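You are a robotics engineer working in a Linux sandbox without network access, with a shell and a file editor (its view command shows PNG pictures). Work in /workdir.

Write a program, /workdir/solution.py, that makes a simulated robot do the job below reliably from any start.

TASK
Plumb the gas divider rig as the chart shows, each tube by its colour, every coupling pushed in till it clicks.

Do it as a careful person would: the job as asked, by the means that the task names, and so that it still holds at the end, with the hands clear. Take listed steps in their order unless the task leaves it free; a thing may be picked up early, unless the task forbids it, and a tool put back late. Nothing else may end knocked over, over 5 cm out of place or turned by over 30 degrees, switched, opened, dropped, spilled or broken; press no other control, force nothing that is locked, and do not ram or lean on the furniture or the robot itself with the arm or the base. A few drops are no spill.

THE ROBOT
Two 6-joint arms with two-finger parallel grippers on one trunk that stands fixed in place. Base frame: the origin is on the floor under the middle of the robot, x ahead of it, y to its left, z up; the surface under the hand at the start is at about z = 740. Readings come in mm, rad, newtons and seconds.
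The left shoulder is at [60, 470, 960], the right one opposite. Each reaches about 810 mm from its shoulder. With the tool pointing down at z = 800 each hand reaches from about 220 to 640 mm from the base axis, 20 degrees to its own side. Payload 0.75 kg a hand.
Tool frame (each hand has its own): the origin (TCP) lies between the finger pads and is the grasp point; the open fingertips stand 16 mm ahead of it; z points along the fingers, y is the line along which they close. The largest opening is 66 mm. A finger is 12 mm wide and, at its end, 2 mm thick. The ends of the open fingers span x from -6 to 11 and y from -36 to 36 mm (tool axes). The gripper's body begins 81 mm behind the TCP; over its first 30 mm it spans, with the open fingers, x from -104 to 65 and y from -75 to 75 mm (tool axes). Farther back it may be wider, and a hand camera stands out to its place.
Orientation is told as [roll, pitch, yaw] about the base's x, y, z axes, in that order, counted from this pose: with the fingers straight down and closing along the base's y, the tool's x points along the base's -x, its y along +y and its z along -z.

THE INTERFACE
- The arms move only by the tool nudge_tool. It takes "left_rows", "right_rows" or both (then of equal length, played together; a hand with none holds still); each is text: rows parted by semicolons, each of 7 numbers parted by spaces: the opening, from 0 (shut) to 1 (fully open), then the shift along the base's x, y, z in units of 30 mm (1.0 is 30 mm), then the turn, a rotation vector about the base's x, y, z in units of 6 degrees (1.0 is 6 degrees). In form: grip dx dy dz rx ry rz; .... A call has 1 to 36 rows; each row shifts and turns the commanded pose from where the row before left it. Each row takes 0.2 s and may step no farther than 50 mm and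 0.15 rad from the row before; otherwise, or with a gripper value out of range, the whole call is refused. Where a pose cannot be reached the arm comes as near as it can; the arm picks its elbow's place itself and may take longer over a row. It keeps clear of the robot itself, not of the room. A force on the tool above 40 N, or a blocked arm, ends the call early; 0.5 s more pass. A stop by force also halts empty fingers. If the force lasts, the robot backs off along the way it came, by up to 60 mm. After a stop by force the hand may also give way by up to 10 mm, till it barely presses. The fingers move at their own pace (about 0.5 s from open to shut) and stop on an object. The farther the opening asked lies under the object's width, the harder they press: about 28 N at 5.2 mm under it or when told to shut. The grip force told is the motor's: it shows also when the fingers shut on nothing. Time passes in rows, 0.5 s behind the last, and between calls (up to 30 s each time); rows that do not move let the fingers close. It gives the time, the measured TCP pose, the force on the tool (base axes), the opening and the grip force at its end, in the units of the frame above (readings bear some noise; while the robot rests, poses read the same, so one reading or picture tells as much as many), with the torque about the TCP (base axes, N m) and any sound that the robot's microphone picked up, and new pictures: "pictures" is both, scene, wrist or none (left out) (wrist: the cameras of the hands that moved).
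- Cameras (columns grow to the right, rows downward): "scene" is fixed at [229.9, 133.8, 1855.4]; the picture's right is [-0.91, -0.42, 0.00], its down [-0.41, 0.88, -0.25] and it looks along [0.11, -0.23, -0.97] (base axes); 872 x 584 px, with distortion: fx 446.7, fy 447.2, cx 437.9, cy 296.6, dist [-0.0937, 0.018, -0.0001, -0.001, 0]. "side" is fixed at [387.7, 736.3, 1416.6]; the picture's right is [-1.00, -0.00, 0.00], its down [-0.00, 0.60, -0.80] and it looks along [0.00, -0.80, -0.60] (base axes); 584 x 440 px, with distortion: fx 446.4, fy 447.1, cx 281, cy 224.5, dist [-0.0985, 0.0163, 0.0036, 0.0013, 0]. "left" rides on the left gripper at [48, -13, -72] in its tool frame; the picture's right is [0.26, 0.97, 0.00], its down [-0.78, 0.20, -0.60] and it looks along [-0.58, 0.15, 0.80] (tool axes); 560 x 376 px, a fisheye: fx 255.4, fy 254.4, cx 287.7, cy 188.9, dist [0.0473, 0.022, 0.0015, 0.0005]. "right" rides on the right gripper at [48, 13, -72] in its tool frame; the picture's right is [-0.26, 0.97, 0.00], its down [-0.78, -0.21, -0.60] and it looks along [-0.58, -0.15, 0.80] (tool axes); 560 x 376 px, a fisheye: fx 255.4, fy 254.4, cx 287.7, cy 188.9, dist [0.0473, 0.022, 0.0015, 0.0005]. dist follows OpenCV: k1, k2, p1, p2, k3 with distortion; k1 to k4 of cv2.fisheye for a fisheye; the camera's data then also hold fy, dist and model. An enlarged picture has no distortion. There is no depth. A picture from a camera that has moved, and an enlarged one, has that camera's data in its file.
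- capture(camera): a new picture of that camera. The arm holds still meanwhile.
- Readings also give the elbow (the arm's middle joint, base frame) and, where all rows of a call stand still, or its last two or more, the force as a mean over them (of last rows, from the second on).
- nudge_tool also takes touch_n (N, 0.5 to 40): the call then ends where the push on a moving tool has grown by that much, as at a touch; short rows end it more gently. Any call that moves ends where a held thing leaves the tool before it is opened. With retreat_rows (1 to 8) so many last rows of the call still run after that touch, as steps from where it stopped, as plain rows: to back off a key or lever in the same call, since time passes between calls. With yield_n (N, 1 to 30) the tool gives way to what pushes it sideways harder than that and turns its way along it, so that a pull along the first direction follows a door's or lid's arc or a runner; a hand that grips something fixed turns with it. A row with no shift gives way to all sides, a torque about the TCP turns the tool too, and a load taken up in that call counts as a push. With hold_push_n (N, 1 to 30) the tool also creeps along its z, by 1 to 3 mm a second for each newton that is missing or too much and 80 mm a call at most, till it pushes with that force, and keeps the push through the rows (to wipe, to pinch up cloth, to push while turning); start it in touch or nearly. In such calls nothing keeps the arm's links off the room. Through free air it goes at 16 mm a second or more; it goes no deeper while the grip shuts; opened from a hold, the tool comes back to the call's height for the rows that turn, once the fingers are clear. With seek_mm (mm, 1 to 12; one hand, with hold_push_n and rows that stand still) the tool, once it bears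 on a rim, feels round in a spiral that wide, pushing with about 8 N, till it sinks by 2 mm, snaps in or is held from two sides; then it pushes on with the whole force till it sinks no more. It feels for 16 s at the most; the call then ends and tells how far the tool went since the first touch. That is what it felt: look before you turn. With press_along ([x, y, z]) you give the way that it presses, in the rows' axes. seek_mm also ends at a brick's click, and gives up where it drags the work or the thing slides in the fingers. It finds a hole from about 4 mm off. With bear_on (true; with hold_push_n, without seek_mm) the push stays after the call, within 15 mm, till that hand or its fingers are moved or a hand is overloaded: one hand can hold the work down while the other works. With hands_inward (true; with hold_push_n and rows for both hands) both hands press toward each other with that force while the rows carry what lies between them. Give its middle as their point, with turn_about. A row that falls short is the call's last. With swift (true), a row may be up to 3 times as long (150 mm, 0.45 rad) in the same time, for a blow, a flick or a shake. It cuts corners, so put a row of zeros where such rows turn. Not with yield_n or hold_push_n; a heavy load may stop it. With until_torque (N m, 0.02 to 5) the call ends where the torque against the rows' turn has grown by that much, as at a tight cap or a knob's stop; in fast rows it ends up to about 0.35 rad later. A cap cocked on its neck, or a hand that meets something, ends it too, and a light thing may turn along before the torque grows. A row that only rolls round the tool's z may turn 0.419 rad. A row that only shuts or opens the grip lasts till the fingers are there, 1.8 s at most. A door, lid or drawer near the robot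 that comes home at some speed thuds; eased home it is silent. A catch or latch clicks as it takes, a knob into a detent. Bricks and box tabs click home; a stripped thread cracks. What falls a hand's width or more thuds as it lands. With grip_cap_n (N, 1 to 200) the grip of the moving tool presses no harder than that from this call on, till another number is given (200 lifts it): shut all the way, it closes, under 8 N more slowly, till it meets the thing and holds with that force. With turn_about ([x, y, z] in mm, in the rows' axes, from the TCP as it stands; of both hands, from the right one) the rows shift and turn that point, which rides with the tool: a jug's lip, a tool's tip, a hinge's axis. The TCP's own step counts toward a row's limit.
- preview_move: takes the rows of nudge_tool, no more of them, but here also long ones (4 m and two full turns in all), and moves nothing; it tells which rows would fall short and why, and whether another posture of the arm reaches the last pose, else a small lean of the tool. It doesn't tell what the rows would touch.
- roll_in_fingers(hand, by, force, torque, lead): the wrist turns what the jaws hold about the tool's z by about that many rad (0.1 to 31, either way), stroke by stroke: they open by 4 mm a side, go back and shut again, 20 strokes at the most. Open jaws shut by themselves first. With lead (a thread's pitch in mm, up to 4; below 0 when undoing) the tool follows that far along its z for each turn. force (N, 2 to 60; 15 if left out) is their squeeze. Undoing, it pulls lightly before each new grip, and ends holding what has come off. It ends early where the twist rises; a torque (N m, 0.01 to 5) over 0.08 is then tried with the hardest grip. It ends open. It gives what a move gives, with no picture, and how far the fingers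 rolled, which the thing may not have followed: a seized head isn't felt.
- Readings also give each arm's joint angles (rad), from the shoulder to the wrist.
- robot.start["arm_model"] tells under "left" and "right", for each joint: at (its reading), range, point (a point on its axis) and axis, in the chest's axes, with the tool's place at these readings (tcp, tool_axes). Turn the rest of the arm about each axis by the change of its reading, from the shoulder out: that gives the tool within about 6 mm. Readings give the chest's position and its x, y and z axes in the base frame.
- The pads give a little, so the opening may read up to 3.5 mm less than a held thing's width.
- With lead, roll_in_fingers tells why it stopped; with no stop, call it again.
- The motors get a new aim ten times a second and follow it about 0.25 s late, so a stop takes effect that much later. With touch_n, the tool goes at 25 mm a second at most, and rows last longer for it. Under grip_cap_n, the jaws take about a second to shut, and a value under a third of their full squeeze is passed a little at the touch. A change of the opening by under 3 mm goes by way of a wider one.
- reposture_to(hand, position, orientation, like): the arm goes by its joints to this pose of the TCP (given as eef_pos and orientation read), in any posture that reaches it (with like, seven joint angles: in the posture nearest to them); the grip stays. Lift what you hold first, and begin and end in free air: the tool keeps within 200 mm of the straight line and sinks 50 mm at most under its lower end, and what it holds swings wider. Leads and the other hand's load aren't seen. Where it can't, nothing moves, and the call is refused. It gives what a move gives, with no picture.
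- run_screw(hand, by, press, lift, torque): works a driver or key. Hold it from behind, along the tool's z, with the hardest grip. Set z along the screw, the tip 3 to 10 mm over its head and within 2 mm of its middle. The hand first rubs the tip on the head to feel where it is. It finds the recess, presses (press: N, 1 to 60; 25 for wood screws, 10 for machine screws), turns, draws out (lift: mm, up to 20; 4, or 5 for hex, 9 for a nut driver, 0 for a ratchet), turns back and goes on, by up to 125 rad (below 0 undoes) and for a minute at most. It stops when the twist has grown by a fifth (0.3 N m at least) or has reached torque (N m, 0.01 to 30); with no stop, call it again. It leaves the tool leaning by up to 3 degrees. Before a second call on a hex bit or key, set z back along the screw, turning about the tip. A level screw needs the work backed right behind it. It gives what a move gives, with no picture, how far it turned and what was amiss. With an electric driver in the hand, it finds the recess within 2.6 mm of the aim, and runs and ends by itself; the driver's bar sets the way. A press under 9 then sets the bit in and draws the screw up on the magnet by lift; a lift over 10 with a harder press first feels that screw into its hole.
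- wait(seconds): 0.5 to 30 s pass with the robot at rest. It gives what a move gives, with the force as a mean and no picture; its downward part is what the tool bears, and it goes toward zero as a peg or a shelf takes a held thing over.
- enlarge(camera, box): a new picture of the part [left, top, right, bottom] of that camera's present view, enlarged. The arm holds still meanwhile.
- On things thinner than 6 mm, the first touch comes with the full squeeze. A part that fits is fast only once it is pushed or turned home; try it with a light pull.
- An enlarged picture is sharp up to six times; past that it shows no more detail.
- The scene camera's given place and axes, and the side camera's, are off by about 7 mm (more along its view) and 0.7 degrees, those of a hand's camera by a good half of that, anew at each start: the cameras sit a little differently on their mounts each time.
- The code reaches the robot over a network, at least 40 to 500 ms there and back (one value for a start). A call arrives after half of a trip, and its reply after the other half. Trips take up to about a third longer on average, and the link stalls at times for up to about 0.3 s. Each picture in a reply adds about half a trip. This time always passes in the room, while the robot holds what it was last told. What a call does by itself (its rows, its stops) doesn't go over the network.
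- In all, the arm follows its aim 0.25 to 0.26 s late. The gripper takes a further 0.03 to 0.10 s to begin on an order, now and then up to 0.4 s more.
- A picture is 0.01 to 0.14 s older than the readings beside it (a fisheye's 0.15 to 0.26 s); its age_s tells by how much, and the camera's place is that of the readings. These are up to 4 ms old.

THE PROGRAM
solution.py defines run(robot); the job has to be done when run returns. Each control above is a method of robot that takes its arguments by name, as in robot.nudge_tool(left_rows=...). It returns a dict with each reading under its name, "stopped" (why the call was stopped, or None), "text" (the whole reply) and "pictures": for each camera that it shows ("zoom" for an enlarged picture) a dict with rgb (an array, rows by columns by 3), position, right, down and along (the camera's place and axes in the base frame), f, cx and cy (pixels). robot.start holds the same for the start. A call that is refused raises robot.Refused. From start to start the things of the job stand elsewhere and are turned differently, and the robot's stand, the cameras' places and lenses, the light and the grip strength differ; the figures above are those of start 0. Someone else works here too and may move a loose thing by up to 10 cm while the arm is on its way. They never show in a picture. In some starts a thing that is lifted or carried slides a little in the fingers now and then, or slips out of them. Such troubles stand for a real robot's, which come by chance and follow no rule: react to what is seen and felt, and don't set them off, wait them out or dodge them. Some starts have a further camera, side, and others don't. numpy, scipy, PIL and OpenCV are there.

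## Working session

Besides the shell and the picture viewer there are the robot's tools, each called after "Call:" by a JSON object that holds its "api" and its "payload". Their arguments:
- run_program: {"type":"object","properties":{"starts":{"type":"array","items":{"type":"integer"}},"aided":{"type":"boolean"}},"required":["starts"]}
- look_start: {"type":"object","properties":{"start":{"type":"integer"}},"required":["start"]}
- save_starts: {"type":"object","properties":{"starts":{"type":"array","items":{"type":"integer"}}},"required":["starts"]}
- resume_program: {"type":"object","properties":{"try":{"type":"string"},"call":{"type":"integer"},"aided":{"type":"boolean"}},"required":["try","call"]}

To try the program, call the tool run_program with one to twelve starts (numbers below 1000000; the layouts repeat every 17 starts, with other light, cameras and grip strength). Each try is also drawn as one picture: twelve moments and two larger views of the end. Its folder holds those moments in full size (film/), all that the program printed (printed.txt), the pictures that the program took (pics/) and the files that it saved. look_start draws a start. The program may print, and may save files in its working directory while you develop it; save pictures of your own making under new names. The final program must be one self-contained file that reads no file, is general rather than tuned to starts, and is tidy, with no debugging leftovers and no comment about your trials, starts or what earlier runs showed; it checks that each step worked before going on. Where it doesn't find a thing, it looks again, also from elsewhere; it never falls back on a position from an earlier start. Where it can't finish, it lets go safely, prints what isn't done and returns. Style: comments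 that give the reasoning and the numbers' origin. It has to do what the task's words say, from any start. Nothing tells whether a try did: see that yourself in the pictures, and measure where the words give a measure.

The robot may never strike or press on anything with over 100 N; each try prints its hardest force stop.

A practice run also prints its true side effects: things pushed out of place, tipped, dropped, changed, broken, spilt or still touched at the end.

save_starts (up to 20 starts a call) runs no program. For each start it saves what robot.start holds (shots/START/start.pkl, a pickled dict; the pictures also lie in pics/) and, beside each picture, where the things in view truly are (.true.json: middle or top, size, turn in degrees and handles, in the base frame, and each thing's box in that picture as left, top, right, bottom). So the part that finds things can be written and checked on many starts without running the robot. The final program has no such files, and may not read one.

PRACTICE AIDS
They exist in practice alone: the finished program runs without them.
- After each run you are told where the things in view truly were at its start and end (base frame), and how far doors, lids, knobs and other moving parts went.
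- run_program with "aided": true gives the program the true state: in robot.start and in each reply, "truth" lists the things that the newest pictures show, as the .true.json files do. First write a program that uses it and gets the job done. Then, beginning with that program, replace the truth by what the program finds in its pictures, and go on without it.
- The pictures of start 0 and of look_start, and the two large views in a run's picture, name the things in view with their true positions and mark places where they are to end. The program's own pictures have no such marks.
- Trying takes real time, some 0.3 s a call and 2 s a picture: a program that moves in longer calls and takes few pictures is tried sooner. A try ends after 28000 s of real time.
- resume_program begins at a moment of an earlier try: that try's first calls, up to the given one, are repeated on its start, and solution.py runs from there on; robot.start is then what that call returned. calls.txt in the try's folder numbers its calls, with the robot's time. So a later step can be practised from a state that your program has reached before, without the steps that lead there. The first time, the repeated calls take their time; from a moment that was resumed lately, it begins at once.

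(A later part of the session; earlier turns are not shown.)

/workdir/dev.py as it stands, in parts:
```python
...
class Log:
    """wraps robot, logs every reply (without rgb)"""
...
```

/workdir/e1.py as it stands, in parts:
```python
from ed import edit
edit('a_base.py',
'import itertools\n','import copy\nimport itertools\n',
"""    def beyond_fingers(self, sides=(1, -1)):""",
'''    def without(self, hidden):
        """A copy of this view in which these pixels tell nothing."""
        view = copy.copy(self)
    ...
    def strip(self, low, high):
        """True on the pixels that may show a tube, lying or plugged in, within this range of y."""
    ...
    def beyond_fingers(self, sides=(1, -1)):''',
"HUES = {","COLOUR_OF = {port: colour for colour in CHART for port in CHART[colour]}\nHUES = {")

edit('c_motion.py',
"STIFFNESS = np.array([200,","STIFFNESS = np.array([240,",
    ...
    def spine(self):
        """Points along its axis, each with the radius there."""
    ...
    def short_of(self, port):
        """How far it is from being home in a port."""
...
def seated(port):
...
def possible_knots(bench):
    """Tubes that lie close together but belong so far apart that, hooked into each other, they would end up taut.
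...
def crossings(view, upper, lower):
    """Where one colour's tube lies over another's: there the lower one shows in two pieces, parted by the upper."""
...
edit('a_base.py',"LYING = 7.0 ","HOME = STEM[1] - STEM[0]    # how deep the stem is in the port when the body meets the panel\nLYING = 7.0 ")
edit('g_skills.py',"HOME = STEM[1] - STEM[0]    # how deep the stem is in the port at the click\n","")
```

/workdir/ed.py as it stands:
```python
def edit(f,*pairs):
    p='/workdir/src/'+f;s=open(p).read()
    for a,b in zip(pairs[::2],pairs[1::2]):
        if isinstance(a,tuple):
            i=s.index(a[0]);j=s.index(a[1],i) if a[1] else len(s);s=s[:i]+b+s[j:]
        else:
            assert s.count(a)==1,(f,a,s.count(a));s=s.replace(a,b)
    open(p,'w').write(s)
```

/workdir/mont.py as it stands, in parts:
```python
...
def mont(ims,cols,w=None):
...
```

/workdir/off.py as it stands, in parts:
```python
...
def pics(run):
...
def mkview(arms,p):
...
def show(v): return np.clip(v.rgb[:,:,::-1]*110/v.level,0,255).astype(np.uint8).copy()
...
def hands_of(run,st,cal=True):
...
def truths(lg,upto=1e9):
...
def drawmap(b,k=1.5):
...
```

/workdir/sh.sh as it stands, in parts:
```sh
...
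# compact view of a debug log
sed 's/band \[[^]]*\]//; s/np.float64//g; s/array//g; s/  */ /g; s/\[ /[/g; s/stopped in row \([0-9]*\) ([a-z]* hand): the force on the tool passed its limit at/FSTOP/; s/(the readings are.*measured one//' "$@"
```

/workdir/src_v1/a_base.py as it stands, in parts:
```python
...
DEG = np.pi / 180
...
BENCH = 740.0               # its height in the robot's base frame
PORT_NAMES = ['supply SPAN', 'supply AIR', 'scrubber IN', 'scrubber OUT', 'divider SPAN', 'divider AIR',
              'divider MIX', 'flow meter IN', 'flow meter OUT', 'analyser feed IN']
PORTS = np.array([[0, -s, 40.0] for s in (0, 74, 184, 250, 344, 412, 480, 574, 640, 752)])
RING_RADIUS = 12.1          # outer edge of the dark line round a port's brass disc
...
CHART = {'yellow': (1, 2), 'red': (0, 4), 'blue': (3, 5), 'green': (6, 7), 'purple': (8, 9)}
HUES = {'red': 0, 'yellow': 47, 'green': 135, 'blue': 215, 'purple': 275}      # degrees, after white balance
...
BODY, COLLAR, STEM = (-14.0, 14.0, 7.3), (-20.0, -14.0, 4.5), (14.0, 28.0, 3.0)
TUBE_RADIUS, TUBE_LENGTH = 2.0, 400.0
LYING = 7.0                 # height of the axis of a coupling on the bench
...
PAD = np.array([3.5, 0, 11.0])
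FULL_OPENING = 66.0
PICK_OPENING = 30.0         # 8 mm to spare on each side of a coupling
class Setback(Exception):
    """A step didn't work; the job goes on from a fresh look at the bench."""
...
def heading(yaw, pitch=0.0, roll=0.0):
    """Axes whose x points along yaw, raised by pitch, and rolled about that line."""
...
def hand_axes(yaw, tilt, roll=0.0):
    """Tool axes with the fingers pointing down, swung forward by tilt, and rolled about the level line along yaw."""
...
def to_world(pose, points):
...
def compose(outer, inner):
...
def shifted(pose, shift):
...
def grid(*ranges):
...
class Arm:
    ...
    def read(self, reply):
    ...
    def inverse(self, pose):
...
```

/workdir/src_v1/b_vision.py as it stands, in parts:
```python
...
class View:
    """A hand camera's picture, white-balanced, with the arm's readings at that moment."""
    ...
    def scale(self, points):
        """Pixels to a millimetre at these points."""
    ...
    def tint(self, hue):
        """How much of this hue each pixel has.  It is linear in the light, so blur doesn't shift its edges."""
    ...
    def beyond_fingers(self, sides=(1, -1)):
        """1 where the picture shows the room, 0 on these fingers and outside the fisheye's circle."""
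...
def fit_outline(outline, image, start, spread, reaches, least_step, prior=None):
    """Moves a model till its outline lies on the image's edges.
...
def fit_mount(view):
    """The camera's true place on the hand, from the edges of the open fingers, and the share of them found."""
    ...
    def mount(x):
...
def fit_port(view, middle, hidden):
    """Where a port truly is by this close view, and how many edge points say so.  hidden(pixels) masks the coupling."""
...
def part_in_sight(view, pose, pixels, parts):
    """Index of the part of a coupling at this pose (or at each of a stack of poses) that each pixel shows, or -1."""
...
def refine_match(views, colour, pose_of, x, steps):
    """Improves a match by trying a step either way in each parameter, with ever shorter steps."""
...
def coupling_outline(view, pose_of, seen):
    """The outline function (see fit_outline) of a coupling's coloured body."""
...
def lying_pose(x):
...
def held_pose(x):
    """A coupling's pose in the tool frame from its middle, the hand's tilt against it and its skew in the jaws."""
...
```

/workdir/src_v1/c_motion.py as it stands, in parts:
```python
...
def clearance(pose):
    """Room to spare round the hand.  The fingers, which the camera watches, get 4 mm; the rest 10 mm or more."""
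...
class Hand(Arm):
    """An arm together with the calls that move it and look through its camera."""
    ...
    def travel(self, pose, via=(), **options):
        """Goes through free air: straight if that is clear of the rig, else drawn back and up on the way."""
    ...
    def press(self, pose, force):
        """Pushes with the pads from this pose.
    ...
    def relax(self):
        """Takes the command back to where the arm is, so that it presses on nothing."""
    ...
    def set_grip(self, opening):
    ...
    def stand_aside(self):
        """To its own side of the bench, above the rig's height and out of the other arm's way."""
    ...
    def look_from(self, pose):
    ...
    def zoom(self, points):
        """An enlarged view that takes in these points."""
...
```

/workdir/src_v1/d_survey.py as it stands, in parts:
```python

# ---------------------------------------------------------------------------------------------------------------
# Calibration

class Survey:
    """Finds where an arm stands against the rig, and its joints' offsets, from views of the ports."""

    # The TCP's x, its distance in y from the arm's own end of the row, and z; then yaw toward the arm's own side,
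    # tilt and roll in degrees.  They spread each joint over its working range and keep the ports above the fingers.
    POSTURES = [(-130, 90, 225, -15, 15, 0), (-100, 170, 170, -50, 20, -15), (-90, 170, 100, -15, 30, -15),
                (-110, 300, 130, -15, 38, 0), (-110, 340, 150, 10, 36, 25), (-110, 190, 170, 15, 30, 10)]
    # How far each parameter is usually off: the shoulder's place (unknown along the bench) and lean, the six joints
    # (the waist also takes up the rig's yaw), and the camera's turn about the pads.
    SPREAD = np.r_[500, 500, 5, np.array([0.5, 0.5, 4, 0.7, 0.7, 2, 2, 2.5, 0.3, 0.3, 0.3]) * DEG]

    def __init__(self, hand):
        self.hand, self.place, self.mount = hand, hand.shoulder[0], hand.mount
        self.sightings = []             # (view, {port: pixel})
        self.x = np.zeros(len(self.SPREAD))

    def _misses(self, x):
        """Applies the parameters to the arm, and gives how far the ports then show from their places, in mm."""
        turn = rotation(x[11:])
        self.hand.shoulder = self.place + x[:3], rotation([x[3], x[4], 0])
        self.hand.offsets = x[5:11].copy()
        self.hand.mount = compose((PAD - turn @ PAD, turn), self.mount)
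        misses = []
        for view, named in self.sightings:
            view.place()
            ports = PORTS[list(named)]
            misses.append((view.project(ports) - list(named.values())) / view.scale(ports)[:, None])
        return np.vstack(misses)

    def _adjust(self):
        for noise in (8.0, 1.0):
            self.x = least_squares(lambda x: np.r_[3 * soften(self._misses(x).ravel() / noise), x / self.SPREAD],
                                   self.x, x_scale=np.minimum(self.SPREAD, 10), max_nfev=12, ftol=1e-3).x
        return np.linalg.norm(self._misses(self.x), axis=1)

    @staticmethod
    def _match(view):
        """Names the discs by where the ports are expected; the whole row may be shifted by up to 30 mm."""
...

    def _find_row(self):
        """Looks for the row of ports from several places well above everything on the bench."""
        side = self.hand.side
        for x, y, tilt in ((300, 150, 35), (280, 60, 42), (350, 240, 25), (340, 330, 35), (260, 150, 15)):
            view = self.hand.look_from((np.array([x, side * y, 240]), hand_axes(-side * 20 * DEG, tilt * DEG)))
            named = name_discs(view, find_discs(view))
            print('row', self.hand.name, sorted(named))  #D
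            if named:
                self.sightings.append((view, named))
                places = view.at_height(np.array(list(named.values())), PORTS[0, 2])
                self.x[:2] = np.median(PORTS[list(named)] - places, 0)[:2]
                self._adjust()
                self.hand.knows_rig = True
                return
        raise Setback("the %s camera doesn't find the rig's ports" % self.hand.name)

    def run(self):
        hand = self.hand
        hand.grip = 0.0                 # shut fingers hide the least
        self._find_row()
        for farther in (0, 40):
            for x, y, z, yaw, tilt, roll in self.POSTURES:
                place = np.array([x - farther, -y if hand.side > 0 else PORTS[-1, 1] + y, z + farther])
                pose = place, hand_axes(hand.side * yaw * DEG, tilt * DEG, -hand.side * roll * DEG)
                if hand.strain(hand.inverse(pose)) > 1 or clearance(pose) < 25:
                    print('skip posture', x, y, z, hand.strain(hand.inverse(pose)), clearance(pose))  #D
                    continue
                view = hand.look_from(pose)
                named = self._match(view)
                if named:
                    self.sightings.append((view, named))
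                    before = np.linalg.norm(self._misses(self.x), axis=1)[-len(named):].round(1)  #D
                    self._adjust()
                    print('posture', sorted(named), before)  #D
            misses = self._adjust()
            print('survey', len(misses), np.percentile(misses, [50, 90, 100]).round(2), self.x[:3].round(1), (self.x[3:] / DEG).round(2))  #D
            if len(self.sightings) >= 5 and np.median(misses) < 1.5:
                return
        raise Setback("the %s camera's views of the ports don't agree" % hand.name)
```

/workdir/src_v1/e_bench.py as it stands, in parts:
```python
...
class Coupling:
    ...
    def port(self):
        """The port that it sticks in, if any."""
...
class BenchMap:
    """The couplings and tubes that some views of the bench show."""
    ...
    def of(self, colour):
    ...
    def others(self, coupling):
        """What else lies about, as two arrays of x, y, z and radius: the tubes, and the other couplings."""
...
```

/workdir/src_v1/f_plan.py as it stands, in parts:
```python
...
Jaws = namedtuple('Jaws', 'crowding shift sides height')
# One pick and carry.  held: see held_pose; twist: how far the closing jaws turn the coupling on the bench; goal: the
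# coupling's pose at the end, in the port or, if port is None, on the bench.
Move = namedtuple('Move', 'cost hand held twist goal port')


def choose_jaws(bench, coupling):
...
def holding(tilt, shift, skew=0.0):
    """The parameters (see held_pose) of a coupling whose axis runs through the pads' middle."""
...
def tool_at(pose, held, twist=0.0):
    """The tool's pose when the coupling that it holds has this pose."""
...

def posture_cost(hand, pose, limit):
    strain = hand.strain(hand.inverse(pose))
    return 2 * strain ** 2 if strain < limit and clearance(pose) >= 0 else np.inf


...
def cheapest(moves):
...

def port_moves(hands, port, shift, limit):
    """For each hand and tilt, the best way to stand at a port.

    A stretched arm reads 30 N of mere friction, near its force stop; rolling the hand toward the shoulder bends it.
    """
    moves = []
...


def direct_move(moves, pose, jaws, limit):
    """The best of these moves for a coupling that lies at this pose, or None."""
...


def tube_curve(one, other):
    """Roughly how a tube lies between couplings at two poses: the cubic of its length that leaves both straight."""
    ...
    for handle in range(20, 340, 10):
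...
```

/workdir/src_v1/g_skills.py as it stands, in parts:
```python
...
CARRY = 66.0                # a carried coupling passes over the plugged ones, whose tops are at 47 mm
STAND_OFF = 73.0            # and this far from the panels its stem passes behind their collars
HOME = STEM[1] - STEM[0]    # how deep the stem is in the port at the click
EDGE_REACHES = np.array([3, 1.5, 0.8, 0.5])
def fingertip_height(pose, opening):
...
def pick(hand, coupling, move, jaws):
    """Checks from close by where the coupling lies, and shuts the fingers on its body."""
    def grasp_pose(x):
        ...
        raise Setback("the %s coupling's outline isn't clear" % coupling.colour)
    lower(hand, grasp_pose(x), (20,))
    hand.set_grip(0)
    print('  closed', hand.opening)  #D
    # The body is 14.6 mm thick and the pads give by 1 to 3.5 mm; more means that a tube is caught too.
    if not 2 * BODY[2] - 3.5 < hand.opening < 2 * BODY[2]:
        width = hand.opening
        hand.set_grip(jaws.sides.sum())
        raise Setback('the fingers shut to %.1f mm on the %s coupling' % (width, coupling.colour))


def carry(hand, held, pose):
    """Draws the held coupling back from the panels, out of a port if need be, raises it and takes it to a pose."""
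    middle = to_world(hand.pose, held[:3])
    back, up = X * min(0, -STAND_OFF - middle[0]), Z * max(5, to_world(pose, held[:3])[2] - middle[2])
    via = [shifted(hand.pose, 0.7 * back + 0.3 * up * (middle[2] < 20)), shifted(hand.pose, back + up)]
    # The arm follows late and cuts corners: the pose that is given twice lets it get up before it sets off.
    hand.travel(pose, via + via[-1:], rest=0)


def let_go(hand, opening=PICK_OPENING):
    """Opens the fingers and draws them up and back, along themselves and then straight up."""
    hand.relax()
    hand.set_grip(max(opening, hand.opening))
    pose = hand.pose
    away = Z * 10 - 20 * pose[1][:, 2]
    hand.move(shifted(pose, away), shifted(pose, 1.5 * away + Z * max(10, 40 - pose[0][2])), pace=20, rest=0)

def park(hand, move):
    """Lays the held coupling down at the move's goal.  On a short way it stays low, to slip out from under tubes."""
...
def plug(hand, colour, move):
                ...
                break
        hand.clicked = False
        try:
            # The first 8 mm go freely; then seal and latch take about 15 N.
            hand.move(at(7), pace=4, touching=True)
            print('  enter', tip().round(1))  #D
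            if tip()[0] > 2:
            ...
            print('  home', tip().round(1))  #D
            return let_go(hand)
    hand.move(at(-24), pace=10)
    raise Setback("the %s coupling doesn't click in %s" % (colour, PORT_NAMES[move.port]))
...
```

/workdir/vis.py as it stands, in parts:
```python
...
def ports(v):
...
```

```bash
cd /workdir; python3 - <<'E'
s=open('e1.py').read()
s=s.replace("""edit('a_base.py',
'import itertools\\n','import copy\\nimport itertools\\n',""","""edit('a_base.py','import itertools\\n','import copy\\nimport itertools\\n',"HUES = {","COLOUR_OF = {port: colour for colour in CHART for port in CHART[colour]}\\nHUES = {")
edit('b_vision.py',""",1)
s=s.replace("""''',
"HUES = {","COLOUR_OF = {port: colour for colour in CHART for port in CHART[colour]}\\nHUES = {")""","''')")
open('e1.py','w').write(s)
E
python3 e1.py; cat > e2.py <<'E'
from ed import edit
edit('f_plan.py',
("def port_moves(","def direct_move("),
'''def port_move(hand, held, port, limit, leeway=0.0):
    """The best way to stand at a port with a coupling held so, or None.

    A stretched arm reads 30 N of mere friction, near its force stop; rolling the hand toward the shoulder bends it.
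    """
    goals = {roll: (PORTS[port] - X * BODY[1], heading(0, 0, -hand.side * roll * DEG)) for roll in range(-20, 26, 5)}
    return cheapest(Move(posture_cost(hand, tool_at(goal, held), limit, leeway) + abs(roll) / 250, hand, held, 0.0,
                         goal, port) for roll, goal in goals.items() if roll >= 0 or leeway)


def port_moves(hands, port, shift, limit):
    """The moves to a port for each hand and tilt.

    A coupling may turn by 8 degrees in the pads as they shut, so a tilt that would still do then is preferred.
    """
    moves = []
    for hand, tilt in itertools.product(hands, range(20, 46, 5)):
        move = port_move(hand, holding(tilt * DEG, shift), port, limit)
        if move:
            tight = clearance(tool_at(move.goal, holding((tilt - 8) * DEG, shift))) < -LEEWAY
            moves.append(move._replace(cost=move.cost + abs(tilt - 30) / 200 + 0.4 * tight))
    return moves


''',
"""def posture_cost(hand, pose, limit):
    strain = hand.strain(hand.inverse(pose))
    return 2 * strain ** 2 if strain < limit and clearance(pose) >= 0 else np.inf
""","""def posture_cost(hand, pose, limit, leeway=0.0):
    strain = hand.strain(hand.inverse(pose))
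    return 2 * strain ** 2 if strain < limit and clearance(pose) >= -leeway else np.inf
""",
"Move = namedtuple('Move', 'cost hand held twist goal port')\n","""Move = namedtuple('Move', 'cost hand held twist goal port')
LEEWAY = 4.5                # how much of clearance()'s margins may be used up once the port is measured from close by
""",
("def tube_curve(",None),
'''def in_the_way(bench, coupling):
    """The other loose couplings that this one's tube would come to lie over if it were plugged in now."""
    goal, partner = seated(coupling.port).pose, bench.partner(coupling)
    lane = to_world(goal, np.outer(np.arange(-80, 15, 8), X))
    curve = np.vstack([lane, tube_curve(goal, partner.pose)]) if partner else lane
    return [other for other in bench.loose if other is not coupling
            and np.linalg.norm(((lane if other is partner else curve) - other.middle)[:, :2], axis=1).min() < 22]


def overtakes(bench, coupling, y):
    """How many loose ends a coupling would pass on its way to y that later have to pass back over its tube.

    Two such passes hook two tubes into each other, or twist one round itself.
    """
    sides = np.sign([other.port - coupling.port for other in bench.loose])      # 1 where it belongs on the left
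    places = np.array([other.middle[1] for other in bench.loose])
    return ((sides * (coupling.middle[1] - places) > 0) & (sides * np.subtract.outer(y, places) < 10)).sum(-1)


def parking_move(hands, bench, coupling, limit, past=None):
    """A move to the nearest free place on the bench from where a hand can take the coupling to its port, or None.

    With past, the place lies on the far side of that other coupling.
    """
    jaws, partner = choose_jaws(bench, coupling), bench.partner(coupling)
    onward = port_moves(hands, coupling.port, -2, limit)
    # A coupling that points at the robot may be taken the wrong way round, and is then turned by the wrist.
    ways = [Move(abs(tilt - 15) / 200 + skew, hand, holding(tilt * DEG, jaws.shift, skew), 0.0, None, None)
            for hand, tilt, skew in itertools.product(hands, (0, 15, 30, 45), (0, np.pi))]
    picks = list(filter(None, (direct_move([way], coupling.pose, jaws, limit) for way in ways)))
    spots = grid(np.arange(-190, -69, 20), np.arange(PORTS[-1, 1] - 60, 70, 10), [LYING],
                 np.arange(-60, 61, 20) * DEG, [0])
    if past:
        spots = spots[beyond(coupling, past, spots[:, 1])]
    # In the way are the other tubes and couplings, and the lanes before the other empty ports.
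    things = [points for colour, points in bench.tubes.items() if colour != coupling.colour]
    things += [other.spine()[:, :3] for other in bench.couplings if other is not coupling]
    things.append(grid(np.arange(-100, 0, 10), np.delete(PORTS[:, 1], [coupling.port, *bench.plugged]), [0]))
    room = cKDTree(np.vstack(things)[:, :2]).query(spots[:, :2], 2)[0][:, 1]
    costs = (np.linalg.norm(spots[:, :3] - coupling.middle, axis=1) / 100 + (36 - room).clip(0) / 6
             + 3 * overtakes(bench, coupling, spots[:, 1]))
    # Once it is let go, its tube springs and turns a coupling away from the other end, by 35 degrees at 220 mm.
    settled = spots.copy()
    if partner:
        settled[:, 3] = np.arctan2(spots[:, 1] - partner.middle[1], 0.8 * TUBE_LENGTH)
        slack = max(0.7 * TUBE_LENGTH, span(coupling.colour))
        costs += (np.linalg.norm(spots[:, :3] - partner.middle, axis=1) - slack).clip(0) / 20
    costs += abs(spots[:, 3] - settled[:, 3] / 2)
    if past:
        # It has to get past the other's tube, not just its coupling, and so lie no farther ahead.
        costs += (spots[:, 0] - past.middle[0]).clip(0) / 100
    for k in np.argsort(costs) if picks else []:
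        goal = lying_pose(spots[k])
        move = cheapest(pick._replace(cost=pick.cost + posture_cost(pick.hand, tool_at(goal, pick.held), limit),
                                      goal=goal) for pick in picks)
        if move and all(direct_move(onward, lying_pose(x), WIDE_JAWS, limit) for x in (spots[k], settled[k])):
            return move
    return None


def beyond(coupling, other, y):
    """Whether y lies on the far side of another coupling, with room for a finger between the two."""
    return np.sign(other.middle[1] - coupling.middle[1]) * (y - other.middle[1]) > 28


def span(colour):
    return np.ptp(PORTS[list(CHART[colour]), 1])


def plugging_move(hands, bench, coupling, limit):
    jaws = choose_jaws(bench, coupling)
    moves = port_moves(hands, coupling.port, jaws.shift, min(limit, 1))
    if coupling.short_of(coupling.port) < HOME:
        return cheapest(moves)
    return direct_move(moves, coupling.pose, jaws, min(limit + 0.2, 1))     # a pick takes less force than a push


def order_cost(bench, coupling):
    """How much speaks against plugging this coupling in before the others."""
    cost = (choose_jaws(bench, coupling).crowding + 2 * len(in_the_way(bench, coupling))
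            + 4 * overtakes(bench, coupling, PORTS[coupling.port, 1]))
    partner, (left, right) = bench.partner(coupling), CHART[coupling.colour]
    if partner in bench.loose:
        # The first end should not drag the second.
        return cost + np.interp(abs(PORTS[coupling.port, 1] - partner.middle[1]) / TUBE_LENGTH, [0.6, 1], [0, 2])
    # A tube that spans far runs nearly taut across the ports in between, so those come first.
    bars = span(coupling.colour) > 0.6 * TUBE_LENGTH and set(range(left + 1, right)) - bench.plugged
    return cost + (20 if bars else -0.5)


def untangling_move(hands, bench, upper, lower, limit):
    """The coupling and move (or None) that help to take the upper tube's end back over the lower tube."""
    if (lower.middle[1] - upper.middle[1]) * (lower.port - upper.port) > 0:
        # That is on the way to its port.  Its other end goes first, which makes room.
        end = bench.partner(upper) if bench.partner(upper) in bench.loose else upper
        if end is not upper or beyond(upper, lower, PORTS[upper.port, 1]):
            move = plugging_move(hands, bench, end, limit)
            if move:
                return end, move
    return upper, parking_move(hands, bench, upper, limit, lower)


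def candidates(hands, bench, knots, tries, limit):
    """Pairs of a coupling and a move (or None), the most wanted first."""
    for upper, lower in knots:
        yield untangling_move(hands, bench, upper, lower, limit)
    # Each time that parking a coupling hasn't helped, its next move may strain the arm more.
    moves = {end: plugging_move(hands, bench, end, limit + 0.15 * tries['parked', end.port]) for end in bench.loose}
    costs = {end: (move.cost if move else 1.2) + order_cost(bench, end) + 0.7 * tries['failed', end.port]
             for end, move in moves.items()}
    for end in sorted(costs, key=costs.get)[:5]:  #D
        print('   option %.2f' % costs[end], end.colour, end.middle.round(), end.port, moves[end] and (moves[end].hand.name, round(moves[end].cost, 2)), choose_jaws(bench, end).crowding.round(2), [b.colour for b in in_the_way(bench, end)])  #D
    for end in sorted(costs, key=costs.get):
        # What lies in the way is put aside first, and a covered coupling is drawn out; each only once.
        for other in in_the_way(bench, end) + [end] * int(choose_jaws(bench, end).crowding > COVERED):
            if not tries['parked', other.port] and not tries['failed', other.port]:
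                yield other, parking_move(hands, bench, other, limit)
        yield end, moves[end] or parking_move(hands, bench, end, limit)


def plan(hands, bench, knots, tries):
    """The coupling to move next, and the move."""
    for limit in (0.55, 1.0):
        for coupling, move in candidates(hands, bench, knots, tries, limit):
            if move:
                return coupling, move
    raise Setback('no loose coupling is in sight and in reach')

''',
"# One pick and carry.","""WIDE_JAWS = Jaws(0.0, -2, np.full(2, PICK_OPENING / 2), -1.0)
COVERED = 2.0               # the crowding from which a tube touches or covers the coupling
# One pick and carry.""")
E
python3 e2.py
```

```text
(no output)
```

```bash
cd /workdir; cat > e3.py <<'E'
from ed import edit
edit('f_plan.py',
("def untangling_move(","def plan("),
'''def candidates(hands, bench, knots, tries, limit):
    """Pairs of a coupling and a move (or None), the most wanted first.

    A knot is a pair of couplings; it comes undone if the first is lifted over the second.
    """
    # Each time that parking a coupling hasn't helped, its next move may strain the arm more.
    moves = {end: plugging_move(hands, bench, end, limit + 0.15 * tries['parked', end.port]) for end in bench.loose}
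    costs = {end: (move.cost if move else 1.2) + order_cost(bench, end) + 0.7 * tries['failed', end.port]
             for end, move in moves.items()}
    for upper, lower in knots:
        homeward = (lower.middle[1] - upper.middle[1]) * (lower.port - upper.port) > 0
        if homeward and bench.partner(upper) in bench.loose:
            costs[bench.partner(upper)] -= 50       # the tube's other end goes first, which makes room
        elif moves[upper] and beyond(upper, lower, PORTS[upper.port, 1]):
            costs[upper] -= 50
        else:
            yield upper, parking_move(hands, bench, upper, limit, lower)
    for end in sorted(costs, key=costs.get)[:5]:  #D
        print('   option %.2f' % costs[end], end.colour, end.middle.round(), end.port, moves[end] and (moves[end].hand.name, round(moves[end].cost, 2)), choose_jaws(bench, end).crowding.round(2), [b.colour for b in in_the_way(bench, end)])  #D
    for end in sorted(costs, key=costs.get):
        # What lies in the way is put aside first, and a covered coupling is drawn out; each only once.
        for other in in_the_way(bench, end) + [end] * int(choose_jaws(bench, end).crowding > COVERED):
            if not (tries['parked', other.port] or tries['failed', other.port] or other in sum(knots, ())):
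                yield other, parking_move(hands, bench, other, limit)
        yield end, moves[end] or parking_move(hands, bench, end, limit)


''')
edit('g_skills.py',
("    lower(hand, grasp_pose(x), (20,))","def carry("),
'''    lower(hand, grasp_pose(x), (20,))
    shut(hand, coupling.colour)


def regrip(hand, coupling, move):
    """Takes hold of a coupling that sticks in its port short of home."""
    tool = tool_at(shifted(move.goal, X * min(0, coupling.middle[0] - move.goal[0][0])), move.held)
    hand.grip = PICK_OPENING / FULL_OPENING
    hand.travel(shifted(tool, 40 * Z - 20 * X))
    lower(hand, tool, (15,))
    shut(hand, coupling.colour)


def shut(hand, colour):
    opening = hand.opening
    hand.set_grip(0)
    width = hand.opening
    print('  closed', width)  #D
    # The body is 14.6 mm thick and the pads give by 1 to 3.5 mm; more means that a tube is caught too.
    if not 2 * BODY[2] - 3.5 < width < 2 * BODY[2]:
        hand.set_grip(opening)
        raise Setback('the fingers shut to %.1f mm on the %s coupling' % (width, colour))


''',
'"""Draws the held coupling back from the panels, out of a port if need be, raises it and takes it to a pose."""',
'"""Draws the held coupling back from the panels, raises it and takes it to a pose."""',
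("def park(",None),
'''def park(hand, move, covered):
    """Lays the held coupling down at the move's goal.  A covered one stays low, to slip out from under the tube."""
    pose = tool_at(move.goal, move.held)
    height = LYING + 10 if covered and np.linalg.norm(pose[0] - hand.pose[0]) < 60 else CARRY
    carry(hand, move.held, shifted(pose, Z * (height - LYING)))
    lower(hand, pose, (10,))
    let_go(hand, 24)


class Insertion:
    """Aims the held coupling at its port and pushes it in till it clicks."""

    def __init__(self, move):
        self.hand, self.held, self.port = move.hand, move.held, move.port
        self.colour, self.mouth, self.axes = COLOUR_OF[move.port], PORTS[move.port], move.goal[1]

    def at(self, depth):
        """The tool's pose when the stem's tip is this deep in the port."""
        return tool_at((self.mouth + X * (depth - STEM[1]), self.axes), self.held)

    @property
    def tip(self):
        """Where the stem's tip is, from the port's mouth."""
        return to_world(compose(self.hand.pose, held_pose(self.held)), X * STEM[1]) - self.mouth

    @property
    def inside(self):
        return self.tip[0] > 3 and np.linalg.norm(self.tip[1:]) < RING_RADIUS

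    def sight(self):
        """Measures in one enlarged picture how the coupling sits in the fingers and where the port is."""
        hand = self.hand
        around = to_world(compose(hand.pose, held_pose(self.held)), grid([-26, 28], [-11, 11], [-11, 11]))
        view = hand.zoom(np.vstack([around, self.mouth + grid([0], [-19, 19], [-19, 19])]))

        def pose_of(x):
            return compose(view.tool, held_pose(x))

        start, score = refine_match([view], self.colour, pose_of, self.held, [3, 0, 3, 8 * DEG, 0])
        outline = coupling_outline(view, pose_of, view.beyond_fingers([-hand.side]))
        fits = [fit_outline(outline, view.tint(HUES[self.colour]), x, np.array([4, 0.4, 3, 8 * DEG, 1.5 * DEG]),
                            view.scale(pose_of(x)[0]) * EDGE_REACHES, 0.04, x * [1, 0, 1, 1, 0])
                for x in (self.held, start)]
        held, found = max(fits, key=lambda fit: fit[1].mean())
        print('  held', [(f[0][:3].round(1), (f[0][3:] / DEG).round(1), f[1].mean().round(2)) for f in fits], start[:3].round(1), round(start[3] / DEG), round(score))  #D
        if found.mean() < 0.4:
            raise Setback("the %s coupling doesn't show properly in the fingers" % self.colour)
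        self.held = held
        parts = [(COLLAR[0], BODY[1] + 0.5, BODY[2] + 0.2), (STEM[0], STEM[1] + 0.5, STEM[2] + 0.5)]
        mouth, count = fit_port(view, PORTS[self.port],
                                lambda pixels: part_in_sight(view, pose_of(held), pixels, parts) >= 0)
        print('  port', (mouth - PORTS[self.port]).round(1), count)  #D
        # Where too little of the port shows, the survey's place for it stands: that is good to about a millimetre.
        if count >= 15:
            self.mouth = mouth

    def aim(self):
        """Comes up to the port, correcting on the way, and slides the stem in as far as it goes freely: 7 mm."""
        hand = self.hand
        for gap in (24, 13):
            hand.move(self.at(-gap), pace=15, rest=2)
            self.sight()
            if np.isinf(posture_cost(hand, self.at(HOME), 1.1, LEEWAY)):
                move = port_move(hand, self.held, self.port, 1.1, LEEWAY)
                if not move:
                    raise Setback('the %s coupling has slid too far in the fingers' % self.colour)
                self.axes = move.goal[1]
                hand.move(self.at(-gap), pace=15)
        for gap in (6, 4, 3):
            hand.move(self.at(-gap), pace=8)
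            print('  tip', self.tip.round(1))  #D
            if np.linalg.norm(self.tip[1:]) < 1.8:
                break
        hand.move(self.at(7), pace=4, touching=True)
        print('  enter', self.tip.round(1))  #D
        if self.inside:
            self.mouth = self.mouth + self.tip * [0, 0.5, 0.5]      # the bore has guided the stem

    def force(self, forces):
        """Pushes, or pulls, ever harder, till the coupling clicks or is outside the port."""
        try:
            for force in forces:
                self.hand.press(self.at(self.tip[0]), X * force)
                if self.hand.clicked or not self.inside:
                    break
        except Setback as setback:
            print('At %s, %s' % (PORT_NAMES[self.port], setback))
        self.hand.relax()

    def run(self):
        hand = self.hand
        hand.clicked = False
        if not self.inside:
            carry(hand, self.held, shifted(self.at(STEM[1] - STAND_OFF), Z * (CARRY - self.mouth[2])))
            hand.clicked = False
        for attempt in range(4):
            # A coupling that is half in may have slid back in the fingers, or sit cocked.
            self.sight() if self.inside else self.aim()
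            # Seal and latch take 16 to 26 N, and more if the tube pulls sideways.
            self.force((10, 16, 21, 26, 31, 36, 42))
            if not hand.clicked and self.inside and attempt % 2:
                self.force((-12, -17, -21))         # a latched coupling bears that: it begins to give at 26 N
            if hand.clicked:
                print('  home', self.tip.round(1))  #D
                return let_go(hand)
        raise Setback("the %s coupling doesn't click in %s" % (self.colour, PORT_NAMES[self.port]))


def free_hand(hand):
    """After a setback: lays down what the hand still holds, unless that sticks in a port, and draws the hand up."""
    pads = to_world(hand.pose, PAD)
    if hand.grip == 0 and hand.opening > TUBE_RADIUS and np.linalg.norm(PORTS - pads, axis=1).min() > STEM[1] - 3:
        pose = shifted(hand.pose, X * min(0, -STAND_OFF - pads[0]))
        drop = Z * (2 - fingertip_height(pose, hand.opening))
        pose = max((shifted(pose, -X * back) for back in (0, 20, 40, 60)),
                   key=lambda pose: min(0, clearance(shifted(pose, drop))))
        try:
            hand.move(pose, pace=10)
            lower(hand, shifted(pose, drop), (12,))
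        except Setback as setback:
            print('While laying down,', setback)
    if hand.pose[0][2] < CARRY + 30:
        let_go(hand, 24)

''')
edit('d_survey.py',
"""        self.hand, self.place, self.mount = hand, hand.shoulder[0], hand.mount
""","""        self.hand, self.place, self.mount = hand, hand.told_shoulder - Z * BENCH, hand.told_mount
        hand.shoulder, hand.offsets, hand.knows_rig = (self.place, np.eye(3)), np.zeros(6), False
""",
"    def _find_row(self):",'''    def _find_mount(self, view):
        """Fits the camera's place to the open fingers: in this view, else with the bare bench behind them."""
        for tilt in (None, 0, -15):
            if tilt is not None:
                self.hand.grip = 1.0
                view = self.hand.look_from((self.place + [290, 0, 20], hand_axes(0, tilt * DEG)))
            self.mount, found = fit_mount(view)
            print('mount', self.mount[0].round(1), found)  #D
            if found > 0.75:
                return
        raise Setback("the %s camera doesn't show the fingers clearly" % self.hand.name)

    def _find_row(self):''',
"""    def run(self):
        hand = self.hand
""","""    def run(self, first_view):
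        hand = self.hand
        self._find_mount(first_view)
""")
open('src/h_job.py','w').write('''
# ---------------------------------------------------------------------------------------------------------------
# The job

class Job:
    # The spots that the hands look down on, and from what height: 130 mm apart and staggered, so that each place
    # shows in two or three views from different sides.  The second row is for when a coupling isn't found.
    STATIONS = [((-65, -175)[k % 2], 60 - 130 * k, (160, 185)[k % 2]) for k in range(8)]
    SECOND_ROW = [((-100, -260)[k % 2], 190 - 130 * k, 200) for k in range(10)]
    MOST_STEPS, MOST_SETBACKS = 45, 14

    def __init__(self, robot):
        self.robot = robot
        self.hands = [Hand(robot, name) for name in ('left', 'right')]
        self.unsurveyed = {hand: View(hand, robot.start['pictures'][hand.name]) for hand in self.hands}
        self.active = self.hands[0]
        self.views = {}                 # by station, as long as nothing near it has been moved
        self.plugged = set()            # ports
        self.apart = set()              # pairs of colours whose tubes were seen not to be hooked
        self.tries = Counter()

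    def use(self, hand):
        self.hands[hand is self.hands[0]].stand_aside()
        self.active = hand
        return hand

    def calibrate(self):
        for hand, first_view in list(self.unsurveyed.items()):
            Survey(self.use(hand)).run(first_view)
            del self.unsurveyed[hand]
            self.look([station for station in self.STATIONS if self.hand_for(station) is hand])
            import pickle; pickle.dump({h.name: (h.offsets, h.mount, h.shoulder) for h in self.hands}, open('cal.pkl', 'wb'))  #D

    def hand_for(self, spot):
        """The hand on whose side of the robot a spot lies."""
        left, right = self.hands
        return left if spot[1] > left.shoulder[0][1] - left.told_shoulder[1] else right

    def look(self, stations):
        """Takes the views that are missing from these stations."""
        for hand in sorted(self.hands, key=lambda hand: hand is not self.active):
            own = sorted((s for s in stations if s not in self.views and self.hand_for(s) is hand), key=lambda s: s[1])
            if own and hand.pose[0][1] > (own[0][1] + own[-1][1]) / 2:
                own.reverse()
            for station in own:
                pose = hand.overlook(station[:2], station[2])
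                if pose:
                    self.views[station] = self.use(hand).look_from(pose)

    def forget(self, places):
        """Gives up what the views show of the stretch of bench over which a tube is about to move."""
        low, high = min(places), max(places)
        self.views = {station: view.without(view.strip(low - 100, high + 100)) for station, view in self.views.items()
                      if not low - 200 < station[1] < high + 200}

    def map_bench(self):
        """Maps the bench.  If something is amiss, it looks again everywhere, and then from other places too."""
        for attempt in range(3):
            if attempt == 1:
                self.views.clear()
            self.look(self.STATIONS + self.SECOND_ROW * (attempt == 2))
            views = list(self.views.values())
            doubtful = {port for port in self.plugged if seems_empty(views, port)}
            bench = BenchMap(views, self.plugged - doubtful)
            if len(bench.couplings) == len(PORTS) and (attempt or not doubtful):
                break
        # The click stands unless both ends of the tube are seen elsewhere.
        for port in doubtful:
            if sum(end.short_of(port) > 7 for end in bench.of(COLOUR_OF[port])) == 2:
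                print('The %s coupling has come out of %s.' % (COLOUR_OF[port], PORT_NAMES[port]))
                self.plugged.remove(port)
        if bench.plugged != self.plugged:
            bench = BenchMap(views, set(self.plugged))
        import off; cv2.imwrite('map%03d.png' % self.robot.n, off.drawmap(bench, 1.0))  #D
        return bench

    def knots(self, bench):
        """Looks from high up where tubes may be hooked, and gives for each knot the upper and the lower tube's end."""
        for one, other, close in possible_knots(bench):
            pair, swapped = (one.colour, other.colour), one.middle[1] < other.middle[1]
            hand = self.hand_for(close.mean(0))
            pose = hand.overlook((close.min(0) + close.max(0))[:2] / 2, 290)
            if not pose or self.tries[pair] > 5 or (pair in self.apart and not swapped):
                continue
            self.tries[pair] += 1
            self.use(hand).travel(pose, rest=2)
            view = hand.zoom(np.vstack([close + margin for margin in grid([-40, 40], [-40, 40], [0])]))
            ends = one, other
            # Each crossing as its distance from the two ends, and which of them belongs to the upper tube.
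            found = sorted((np.linalg.norm(place - (one.middle + other.middle) / 2), k) for k in (0, 1)
                           for place in crossings(view, ends[k].colour, ends[1 - k].colour))
            print('KNOT', self.robot.n, pair, swapped, [(round(d), pair[k]) for d, k in found]); import off; cv2.imwrite('knot%03d.png' % self.robot.n, off.show(view))  #D
            uppers = [k for _, k in found]
            if len(set(uppers)) == 2 or (swapped and uppers):
                self.apart.discard(pair)
                yield ends[uppers[0]], ends[1 - uppers[0]]
            else:
                self.apart.add(pair)

    def step(self, bench):
        """Moves one coupling: into its port, or to a better place on the bench."""
        coupling, move = plan(self.hands, bench, list(self.knots(bench)), self.tries)
        jaws, hand, port = choose_jaws(bench, coupling), self.use(move.hand), coupling.port
        print('STEP', self.robot.n, coupling.colour, coupling.middle.round(), round(coupling.x[3] / DEG), '->', port, 'park %s %d' % (move.goal[0].round(), round(np.arctan2(move.goal[1][1, 0], move.goal[1][0, 0]) / DEG)) if move.port is None else '', move.hand.name, (move.held[3:] / DEG).round(), round(move.twist / DEG), round(move.cost, 2), jaws.shift, jaws.sides.round(1), jaws.height, flush=True)  #D
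        self.forget([move.goal[0][1]] + [end.middle[1] for end in bench.of(coupling.colour)])
        try:
            if move.port is not None and coupling.short_of(port) < HOME:
                regrip(hand, coupling, move)
            else:
                pick(hand, coupling, move, jaws)
            if move.port is None:
                park(hand, move, jaws.crowding > COVERED)
                self.tries['parked', port] += 1
            else:
                Insertion(move).run()
                self.plugged.add(port)
                print('The %s tube has clicked into %s.' % (coupling.colour, PORT_NAMES[port]))
                let_go(hand)
        except Setback:
            self.tries['failed', port] += 1
            raise

    def run(self):
        for _ in range(self.MOST_STEPS):
            try:
                self.calibrate()
                if len(self.plugged) == len(PORTS):
                    self.views.clear()          # the last look takes in every port afresh
                bench = self.map_bench()
                if len(self.plugged) == len(PORTS):
                    break
                self.step(bench)
            except Setback as setback:
                print('Setback:', setback)
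                self.views.clear()
                persist(free_hand, self.active)
                self.tries['setbacks'] += 1
                if self.tries['setbacks'] == self.MOST_SETBACKS:
                    break
        for hand in sorted(self.hands, key=lambda hand: hand is not self.active):
            persist(Hand.stand_aside, hand)
        for port in set(COLOUR_OF) - self.plugged:
            print('Not done: the %s tube is not latched in %s.' % (COLOUR_OF[port], PORT_NAMES[port]))
        if len(self.plugged) == len(PORTS):
            print('The rig is plumbed as the chart shows.')


def persist(action, hand):
    """Gives a move that gets a hand clear up to three tries."""
    for _ in range(3):
        try:
            return action(hand)
        except Setback as setback:
            print('While getting clear,', setback)


def run(robot):
    import sys; sys.path.insert(0, '/workdir'); from dev import Log; out = sys.stdout; sys.stdout = open('dbg.txt', 'w', buffering=1); np.set_printoptions(suppress=True, linewidth=250, legacy='1.25'); robot = Log(robot)  #D
    job = Job(robot)
    job.run()
    print(len(job.plugged), 'plugged; setbacks', job.tries['setbacks'], file=out)  #D
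''')
edit('g_skills.py',"                return let_go(hand)\n","                return\n",
"""        hand.clicked = False
        if not self.inside:
            carry(hand, self.held, shifted(self.at(STEM[1] - STAND_OFF), Z * (CARRY - self.mouth[2])))
            hand.clicked = False
""","""        if not self.inside:
            carry(hand, self.held, shifted(self.at(STEM[1] - STAND_OFF), Z * (CARRY - self.mouth[2])))
        hand.clicked = False
""")
E
python3 e3.py; ./build.sh; cat > t10.py <<'E'
from off import *
import time
ims=[]
for s in (1,10,11,12,13):
    run='runs/009_start%d'%s
    st,lg,P=pics(run);H=hands_of(run,st);T=truths(lg);hs=list(H.values())
    V=[mkview(H,p) for p in P if p[0]>0];V=[v for v in V if abs(v.tool[0][2]-160)<12 and abs(v.tool[0][0]+145)>22 and v.tool[1][0,2]<.2]
    t=time.time();b=BenchMap(V,set());t1=time.time();c,m=plan(hs,b,[],Counter());print('>>',s,len(b.loose),c.colour,c.middle,c.port,m.hand.name,m.goal[0],m.port,t1-t,time.time()-t1)
    c=min(b.of('red'),key=lambda c:c.middle[1]);t=time.time();m=parking_move(hs,b,c,.55);print('>> park',m.goal[0],m.goal[1][:,0],m.held,time.time()-t)
    for one,other,close in possible_knots(b):
        print('>> knot',one.colour,other.colour,close.min(0),close.max(0),[(h.name,p and (p[0].round(),round(h.strain(h.inverse(p)),2))) for h in hs for p in [h.overlook((close.min(0)+close.max(0))[:2]/2,290)]])
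        for k in ((one,other),(other,one)):
            c,m=plan(hs,b,[k],Counter());print('>>    upper',k[0].colour,':',c.colour,c.middle,c.port,m.hand.name,m.goal[0],m.port)
    if s in (11,12,10):
      for stn in Job.STATIONS+Job.SECOND_ROW:
        h=hs[0] if stn[1]>hs[0].shoulder[0][1]-hs[0].told_shoulder[1] else hs[1];p=h.overlook(stn[:2],stn[2])
        print('>>  st',stn,h.name,p and (p[0].round(),p[1][:,2].round(2),round(float(h.strain(h.inverse(p))),2),round(float(clearance(p)))))
    t=time.time();w=V[3].without(V[3].strip(-300,-100));print('>> strip',time.time()-t,w.seen.dtype,w.hsv.dtype)
    ims.append(drawmap(b,1.))
cv2.imwrite('v/a.png',mont(ims,2,760))
E
python3 t10.py 2>&1 | grep -v 'spot\|option' | sed 's/array//g;s/np.float64//g'
```

```text
>> 1 10 yellow [-157.   -205.09    7.  ] 1 left [-14. -74.  40.] 1 3.329706907272339 0.34844326972961426
>> park [-130. -322.    7.] [ 0.94 -0.34  0.  ] [ 2.09  0.   12.41  0.79  0.  ] 4.057637691497803
>> knot blue purple [-325.58 -578.88    7.  ] [-176.9  -526.54    7.  ] [('left', (([-331., -343.,  290.]), (0.01))), ('right', (([-287., -578.,  290.]), 0.0))]
>>    upper blue : blue [-111.67 -471.27    7.  ] 3 right [ -14. -250.   40.] 3
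>>    upper purple : green [ -81.39 -738.97    7.  ] 7 right [ -90. -712.    7.] None
>> strip 0.02384185791015625 uint8 float32
>> 10 10 green [-134.69 -544.46    7.  ] 6 right [ -14. -480.   40.] 6 2.7656188011169434 0.305574893951416
>> park [ -70. -112.    7.] [ 0.94 -0.34  0.  ] [ 1.57  0.   11.52  0.26  0.  ] 0.060689449310302734
>>  st (-65, 60, 160) left (([-70.,  73., 160.]), ([ 0.07, -0.02, -1.  ]), 0.0, 59)
>>  st (-175, -70, 185) left (([-186.,  -55.,  185.]), ([ 0.07, -0.02, -1.  ]), 0.0, 107)
>>  st (-65, -200, 160) left (([ -70., -187.,  160.]), ([ 0.07, -0.02, -1.  ]), 0.31, 43)
>>  st (-175, -330, 185) left (([-192., -280.,  185.]), ([ 0.09, -0.2 , -0.98]), 0.0, 107)
>>  st (-65, -460, 160) right (([ -72., -470.,  160.]), ([ 0.07,  0.02, -1.  ]), 0.44, 40)
>>  st (-175, -590, 185) right (([-189., -602.,  185.]), ([ 0.07,  0.02, -1.  ]), 0.0, 116)
>>  st (-65, -720, 160) right (([ -72., -730.,  160.]), ([ 0.07,  0.02, -1.  ]), 0.0, 53)
>>  st (-175, -850, 185) right (([-189., -862.,  185.]), ([ 0.07,  0.02, -1.  ]), 0.0, 128)
>>  st (-100, 190, 200) left (([-115.,  206.,  200.]), ([ 0.07, -0.02, -1.  ]), 0.0, 109)
>>  st (-260, 60, 200) left (([-275.,   76.,  200.]), ([ 0.07, -0.02, -1.  ]), 0.0, 191)
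>>  st (-100, -70, 200) left (([-115.,  -54.,  200.]), ([ 0.07, -0.02, -1.  ]), 0.0, 104)
>>  st (-260, -200, 200) left (([-275., -184.,  200.]), ([ 0.07, -0.02, -1.  ]), 0.0, 154)
>>  st (-100, -330, 200) left (([-122., -276.,  200.]), ([ 0.09, -0.2 , -0.98]), 0.35, 89)
>>  st (-260, -460, 200) right (([-278., -473.,  200.]), ([ 0.07,  0.02, -1.  ]), 0.0, 156)
>>  st (-100, -590, 200) right (([-118., -603.,  200.]), ([ 0.07,  0.02, -1.  ]), 0.0, 84)
>>  st (-260, -720, 200) right (([-278., -733.,  200.]), ([ 0.07,  0.02, -1.  ]), 0.0, 156)
>>  st (-100, -850, 200) right (([-118., -863.,  200.]), ([ 0.07,  0.02, -1.  ]), 0.0, 104)
>>  st (-260, -980, 200) right (([-278., -993.,  200.]), ([ 0.07,  0.02, -1.  ]), 0.0, 191)
>> strip 0.023639678955078125 uint8 float32
>> 11 10 blue [-111.52 -432.7     7.  ] 5 right [ -14. -412.   40.] 5 3.145434856414795 0.3327779769897461
>> park [-130. -272.    7.] [ 0.94 -0.34  0.  ] [ 1.77  0.   12.    0.52  0.  ] 0.11899662017822266
>> knot blue purple [-279.36 -498.12    7.  ] [-211.5  -456.57    7.  ] [('left', (([-298., -340.,  290.]), (0.44))), ('right', (([-277., -500.,  290.]), 0.0))]
>>    upper blue : blue [-111.52 -432.7     7.  ] 5 right [-110. -622.    7.] None
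>>    upper purple : purple [ -65.47 -559.25    7.  ] 8 right [-150. -402.    7.] None
>>  st (-65, 60, 160) left (([-71.,  75., 160.]), ([ 0.07, -0.02, -1.  ]), 0.0, 60)
>>  st (-175, -70, 185) left (([-188.,  -53.,  185.]), ([ 0.07, -0.02, -1.  ]), 0.0, 107)
>>  st (-65, -200, 160) left (([ -77., -154.,  160.]), ([ 0.09, -0.2 , -0.98]), 0.14, 58)
>>  st (-175, -330, 185) right (([-180., -345.,  185.]), ([ 0.07,  0.02, -1.  ]), 0.24, 106)
>>  st (-65, -460, 160) right (([ -63., -473.,  160.]), ([ 0.07,  0.02, -1.  ]), 0.15, 34)
>>  st (-175, -590, 185) right (([-180., -605.,  185.]), ([ 0.07,  0.02, -1.  ]), 0.0, 116)
>>  st (-65, -720, 160) right (([ -63., -733.,  160.]), ([ 0.07,  0.02, -1.  ]), 0.0, 46)
>>  st (-175, -850, 185) right (([-180., -865.,  185.]), ([ 0.07,  0.02, -1.  ]), 0.0, 132)
>>  st (-100, 190, 200) left (([-117.,  208.,  200.]), ([ 0.07, -0.02, -1.  ]), 0.0, 110)
>>  st (-260, 60, 200) left (([-277.,   78.,  200.]), ([ 0.07, -0.02, -1.  ]), 0.0, 191)
>>  st (-100, -70, 200) left (([-117.,  -52.,  200.]), ([ 0.07, -0.02, -1.  ]), 0.0, 104)
>>  st (-260, -200, 200) left (([-277., -182.,  200.]), ([ 0.07, -0.02, -1.  ]), 0.0, 155)
>>  st (-100, -330, 200) right (([-115., -385.,  200.]), ([ 0.09,  0.2 , -0.98]), 0.13, 80)
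>>  st (-260, -460, 200) right (([-268., -476.,  200.]), ([ 0.07,  0.02, -1.  ]), 0.0, 147)
>>  st (-100, -590, 200) right (([-108., -606.,  200.]), ([ 0.07,  0.02, -1.  ]), 0.0, 78)
>>  st (-260, -720, 200) right (([-268., -736.,  200.]), ([ 0.07,  0.02, -1.  ]), 0.0, 147)
>>  st (-100, -850, 200) right (([-108., -866.,  200.]), ([ 0.07,  0.02, -1.  ]), 0.0, 98)
>>  st (-260, -980, 200) right (([-268., -996.,  200.]), ([ 0.07,  0.02, -1.  ]), 0.0, 191)
>> strip 0.023476600646972656 uint8 float32
>> 12 10 red [-92.03 -59.2    7.  ] 0 left [-14.   0.  40.] 0 2.6563847064971924 0.3562018871307373
>> park [ -90. -132.    7.] [1. 0. 0.] [ 1.57  0.   11.52  0.26  0.  ] 0.08422136306762695
>>  st (-65, 60, 160) left (([-71.,  76., 160.]), ([ 0.07, -0.02, -1.  ]), 0.0, 60)
>>  st (-175, -70, 185) left (([-188.,  -52.,  185.]), ([ 0.07, -0.02, -1.  ]), 0.0, 107)
>>  st (-65, -200, 160) left (([ -71., -184.,  160.]), ([ 0.07, -0.02, -1.  ]), 0.0, 43)
>>  st (-175, -330, 185) right (([-188., -346.,  185.]), ([ 0.07,  0.02, -1.  ]), 0.3, 107)
>>  st (-65, -460, 160) right (([ -72., -475.,  160.]), ([ 0.07,  0.02, -1.  ]), 0.0, 39)
>>  st (-175, -590, 185) right (([-188., -606.,  185.]), ([ 0.07,  0.02, -1.  ]), 0.0, 116)
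>>  st (-65, -720, 160) right (([ -72., -735.,  160.]), ([ 0.07,  0.02, -1.  ]), 0.0, 53)
>>  st (-175, -850, 185) right (([-188., -866.,  185.]), ([ 0.07,  0.02, -1.  ]), 0.0, 133)
>>  st (-100, 190, 200) left (([-116.,  209.,  200.]), ([ 0.07, -0.02, -1.  ]), 0.0, 110)
>>  st (-260, 60, 200) left (([-276.,   79.,  200.]), ([ 0.07, -0.02, -1.  ]), 0.0, 191)
>>  st (-100, -70, 200) left (([-116.,  -51.,  200.]), ([ 0.07, -0.02, -1.  ]), 0.0, 104)
>>  st (-260, -200, 200) left (([-276., -181.,  200.]), ([ 0.07, -0.02, -1.  ]), 0.0, 155)
>>  st (-100, -330, 200) right (([-124., -386.,  200.]), ([ 0.09,  0.2 , -0.98]), 0.06, 80)
>>  st (-260, -460, 200) right (([-277., -477.,  200.]), ([ 0.07,  0.02, -1.  ]), 0.0, 156)
>>  st (-100, -590, 200) right (([-117., -607.,  200.]), ([ 0.07,  0.02, -1.  ]), 0.0, 84)
>>  st (-260, -720, 200) right (([-277., -737.,  200.]), ([ 0.07,  0.02, -1.  ]), 0.0, 156)
>>  st (-100, -850, 200) right (([-117., -867.,  200.]), ([ 0.07,  0.02, -1.  ]), 0.0, 104)
>>  st (-260, -980, 200) right (([-277., -997.,  200.]), ([ 0.07,  0.02, -1.  ]), 0.0, 191)
>> strip 0.02556586265563965 uint8 float32
>> 13 10 blue [ -53.72 -446.32    7.  ] 5 right [ -14. -412.   40.] 5 3.285993814468384 0.3596348762512207
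>> park [-190. -212.    7.] [1. 0. 0.] [-3.26  0.   12.81  0.26  0.  ] 0.07439899444580078
>> knot blue purple [-297.29 -496.89    7.  ] [-179.09 -443.31    7.  ] [('left', (([-290., -330.,  290.]), (0.35))), ('right', (([-271., -495.,  290.]), 0.0))]
>>    upper blue : blue [ -53.72 -446.32    7.  ] 5 right [-150. -572.    7.] None
>>    upper purple : purple [ -95.46 -537.5     7.  ] 8 right [-130. -412.    7.] None
>> strip 0.026019811630249023 uint8 float32
```

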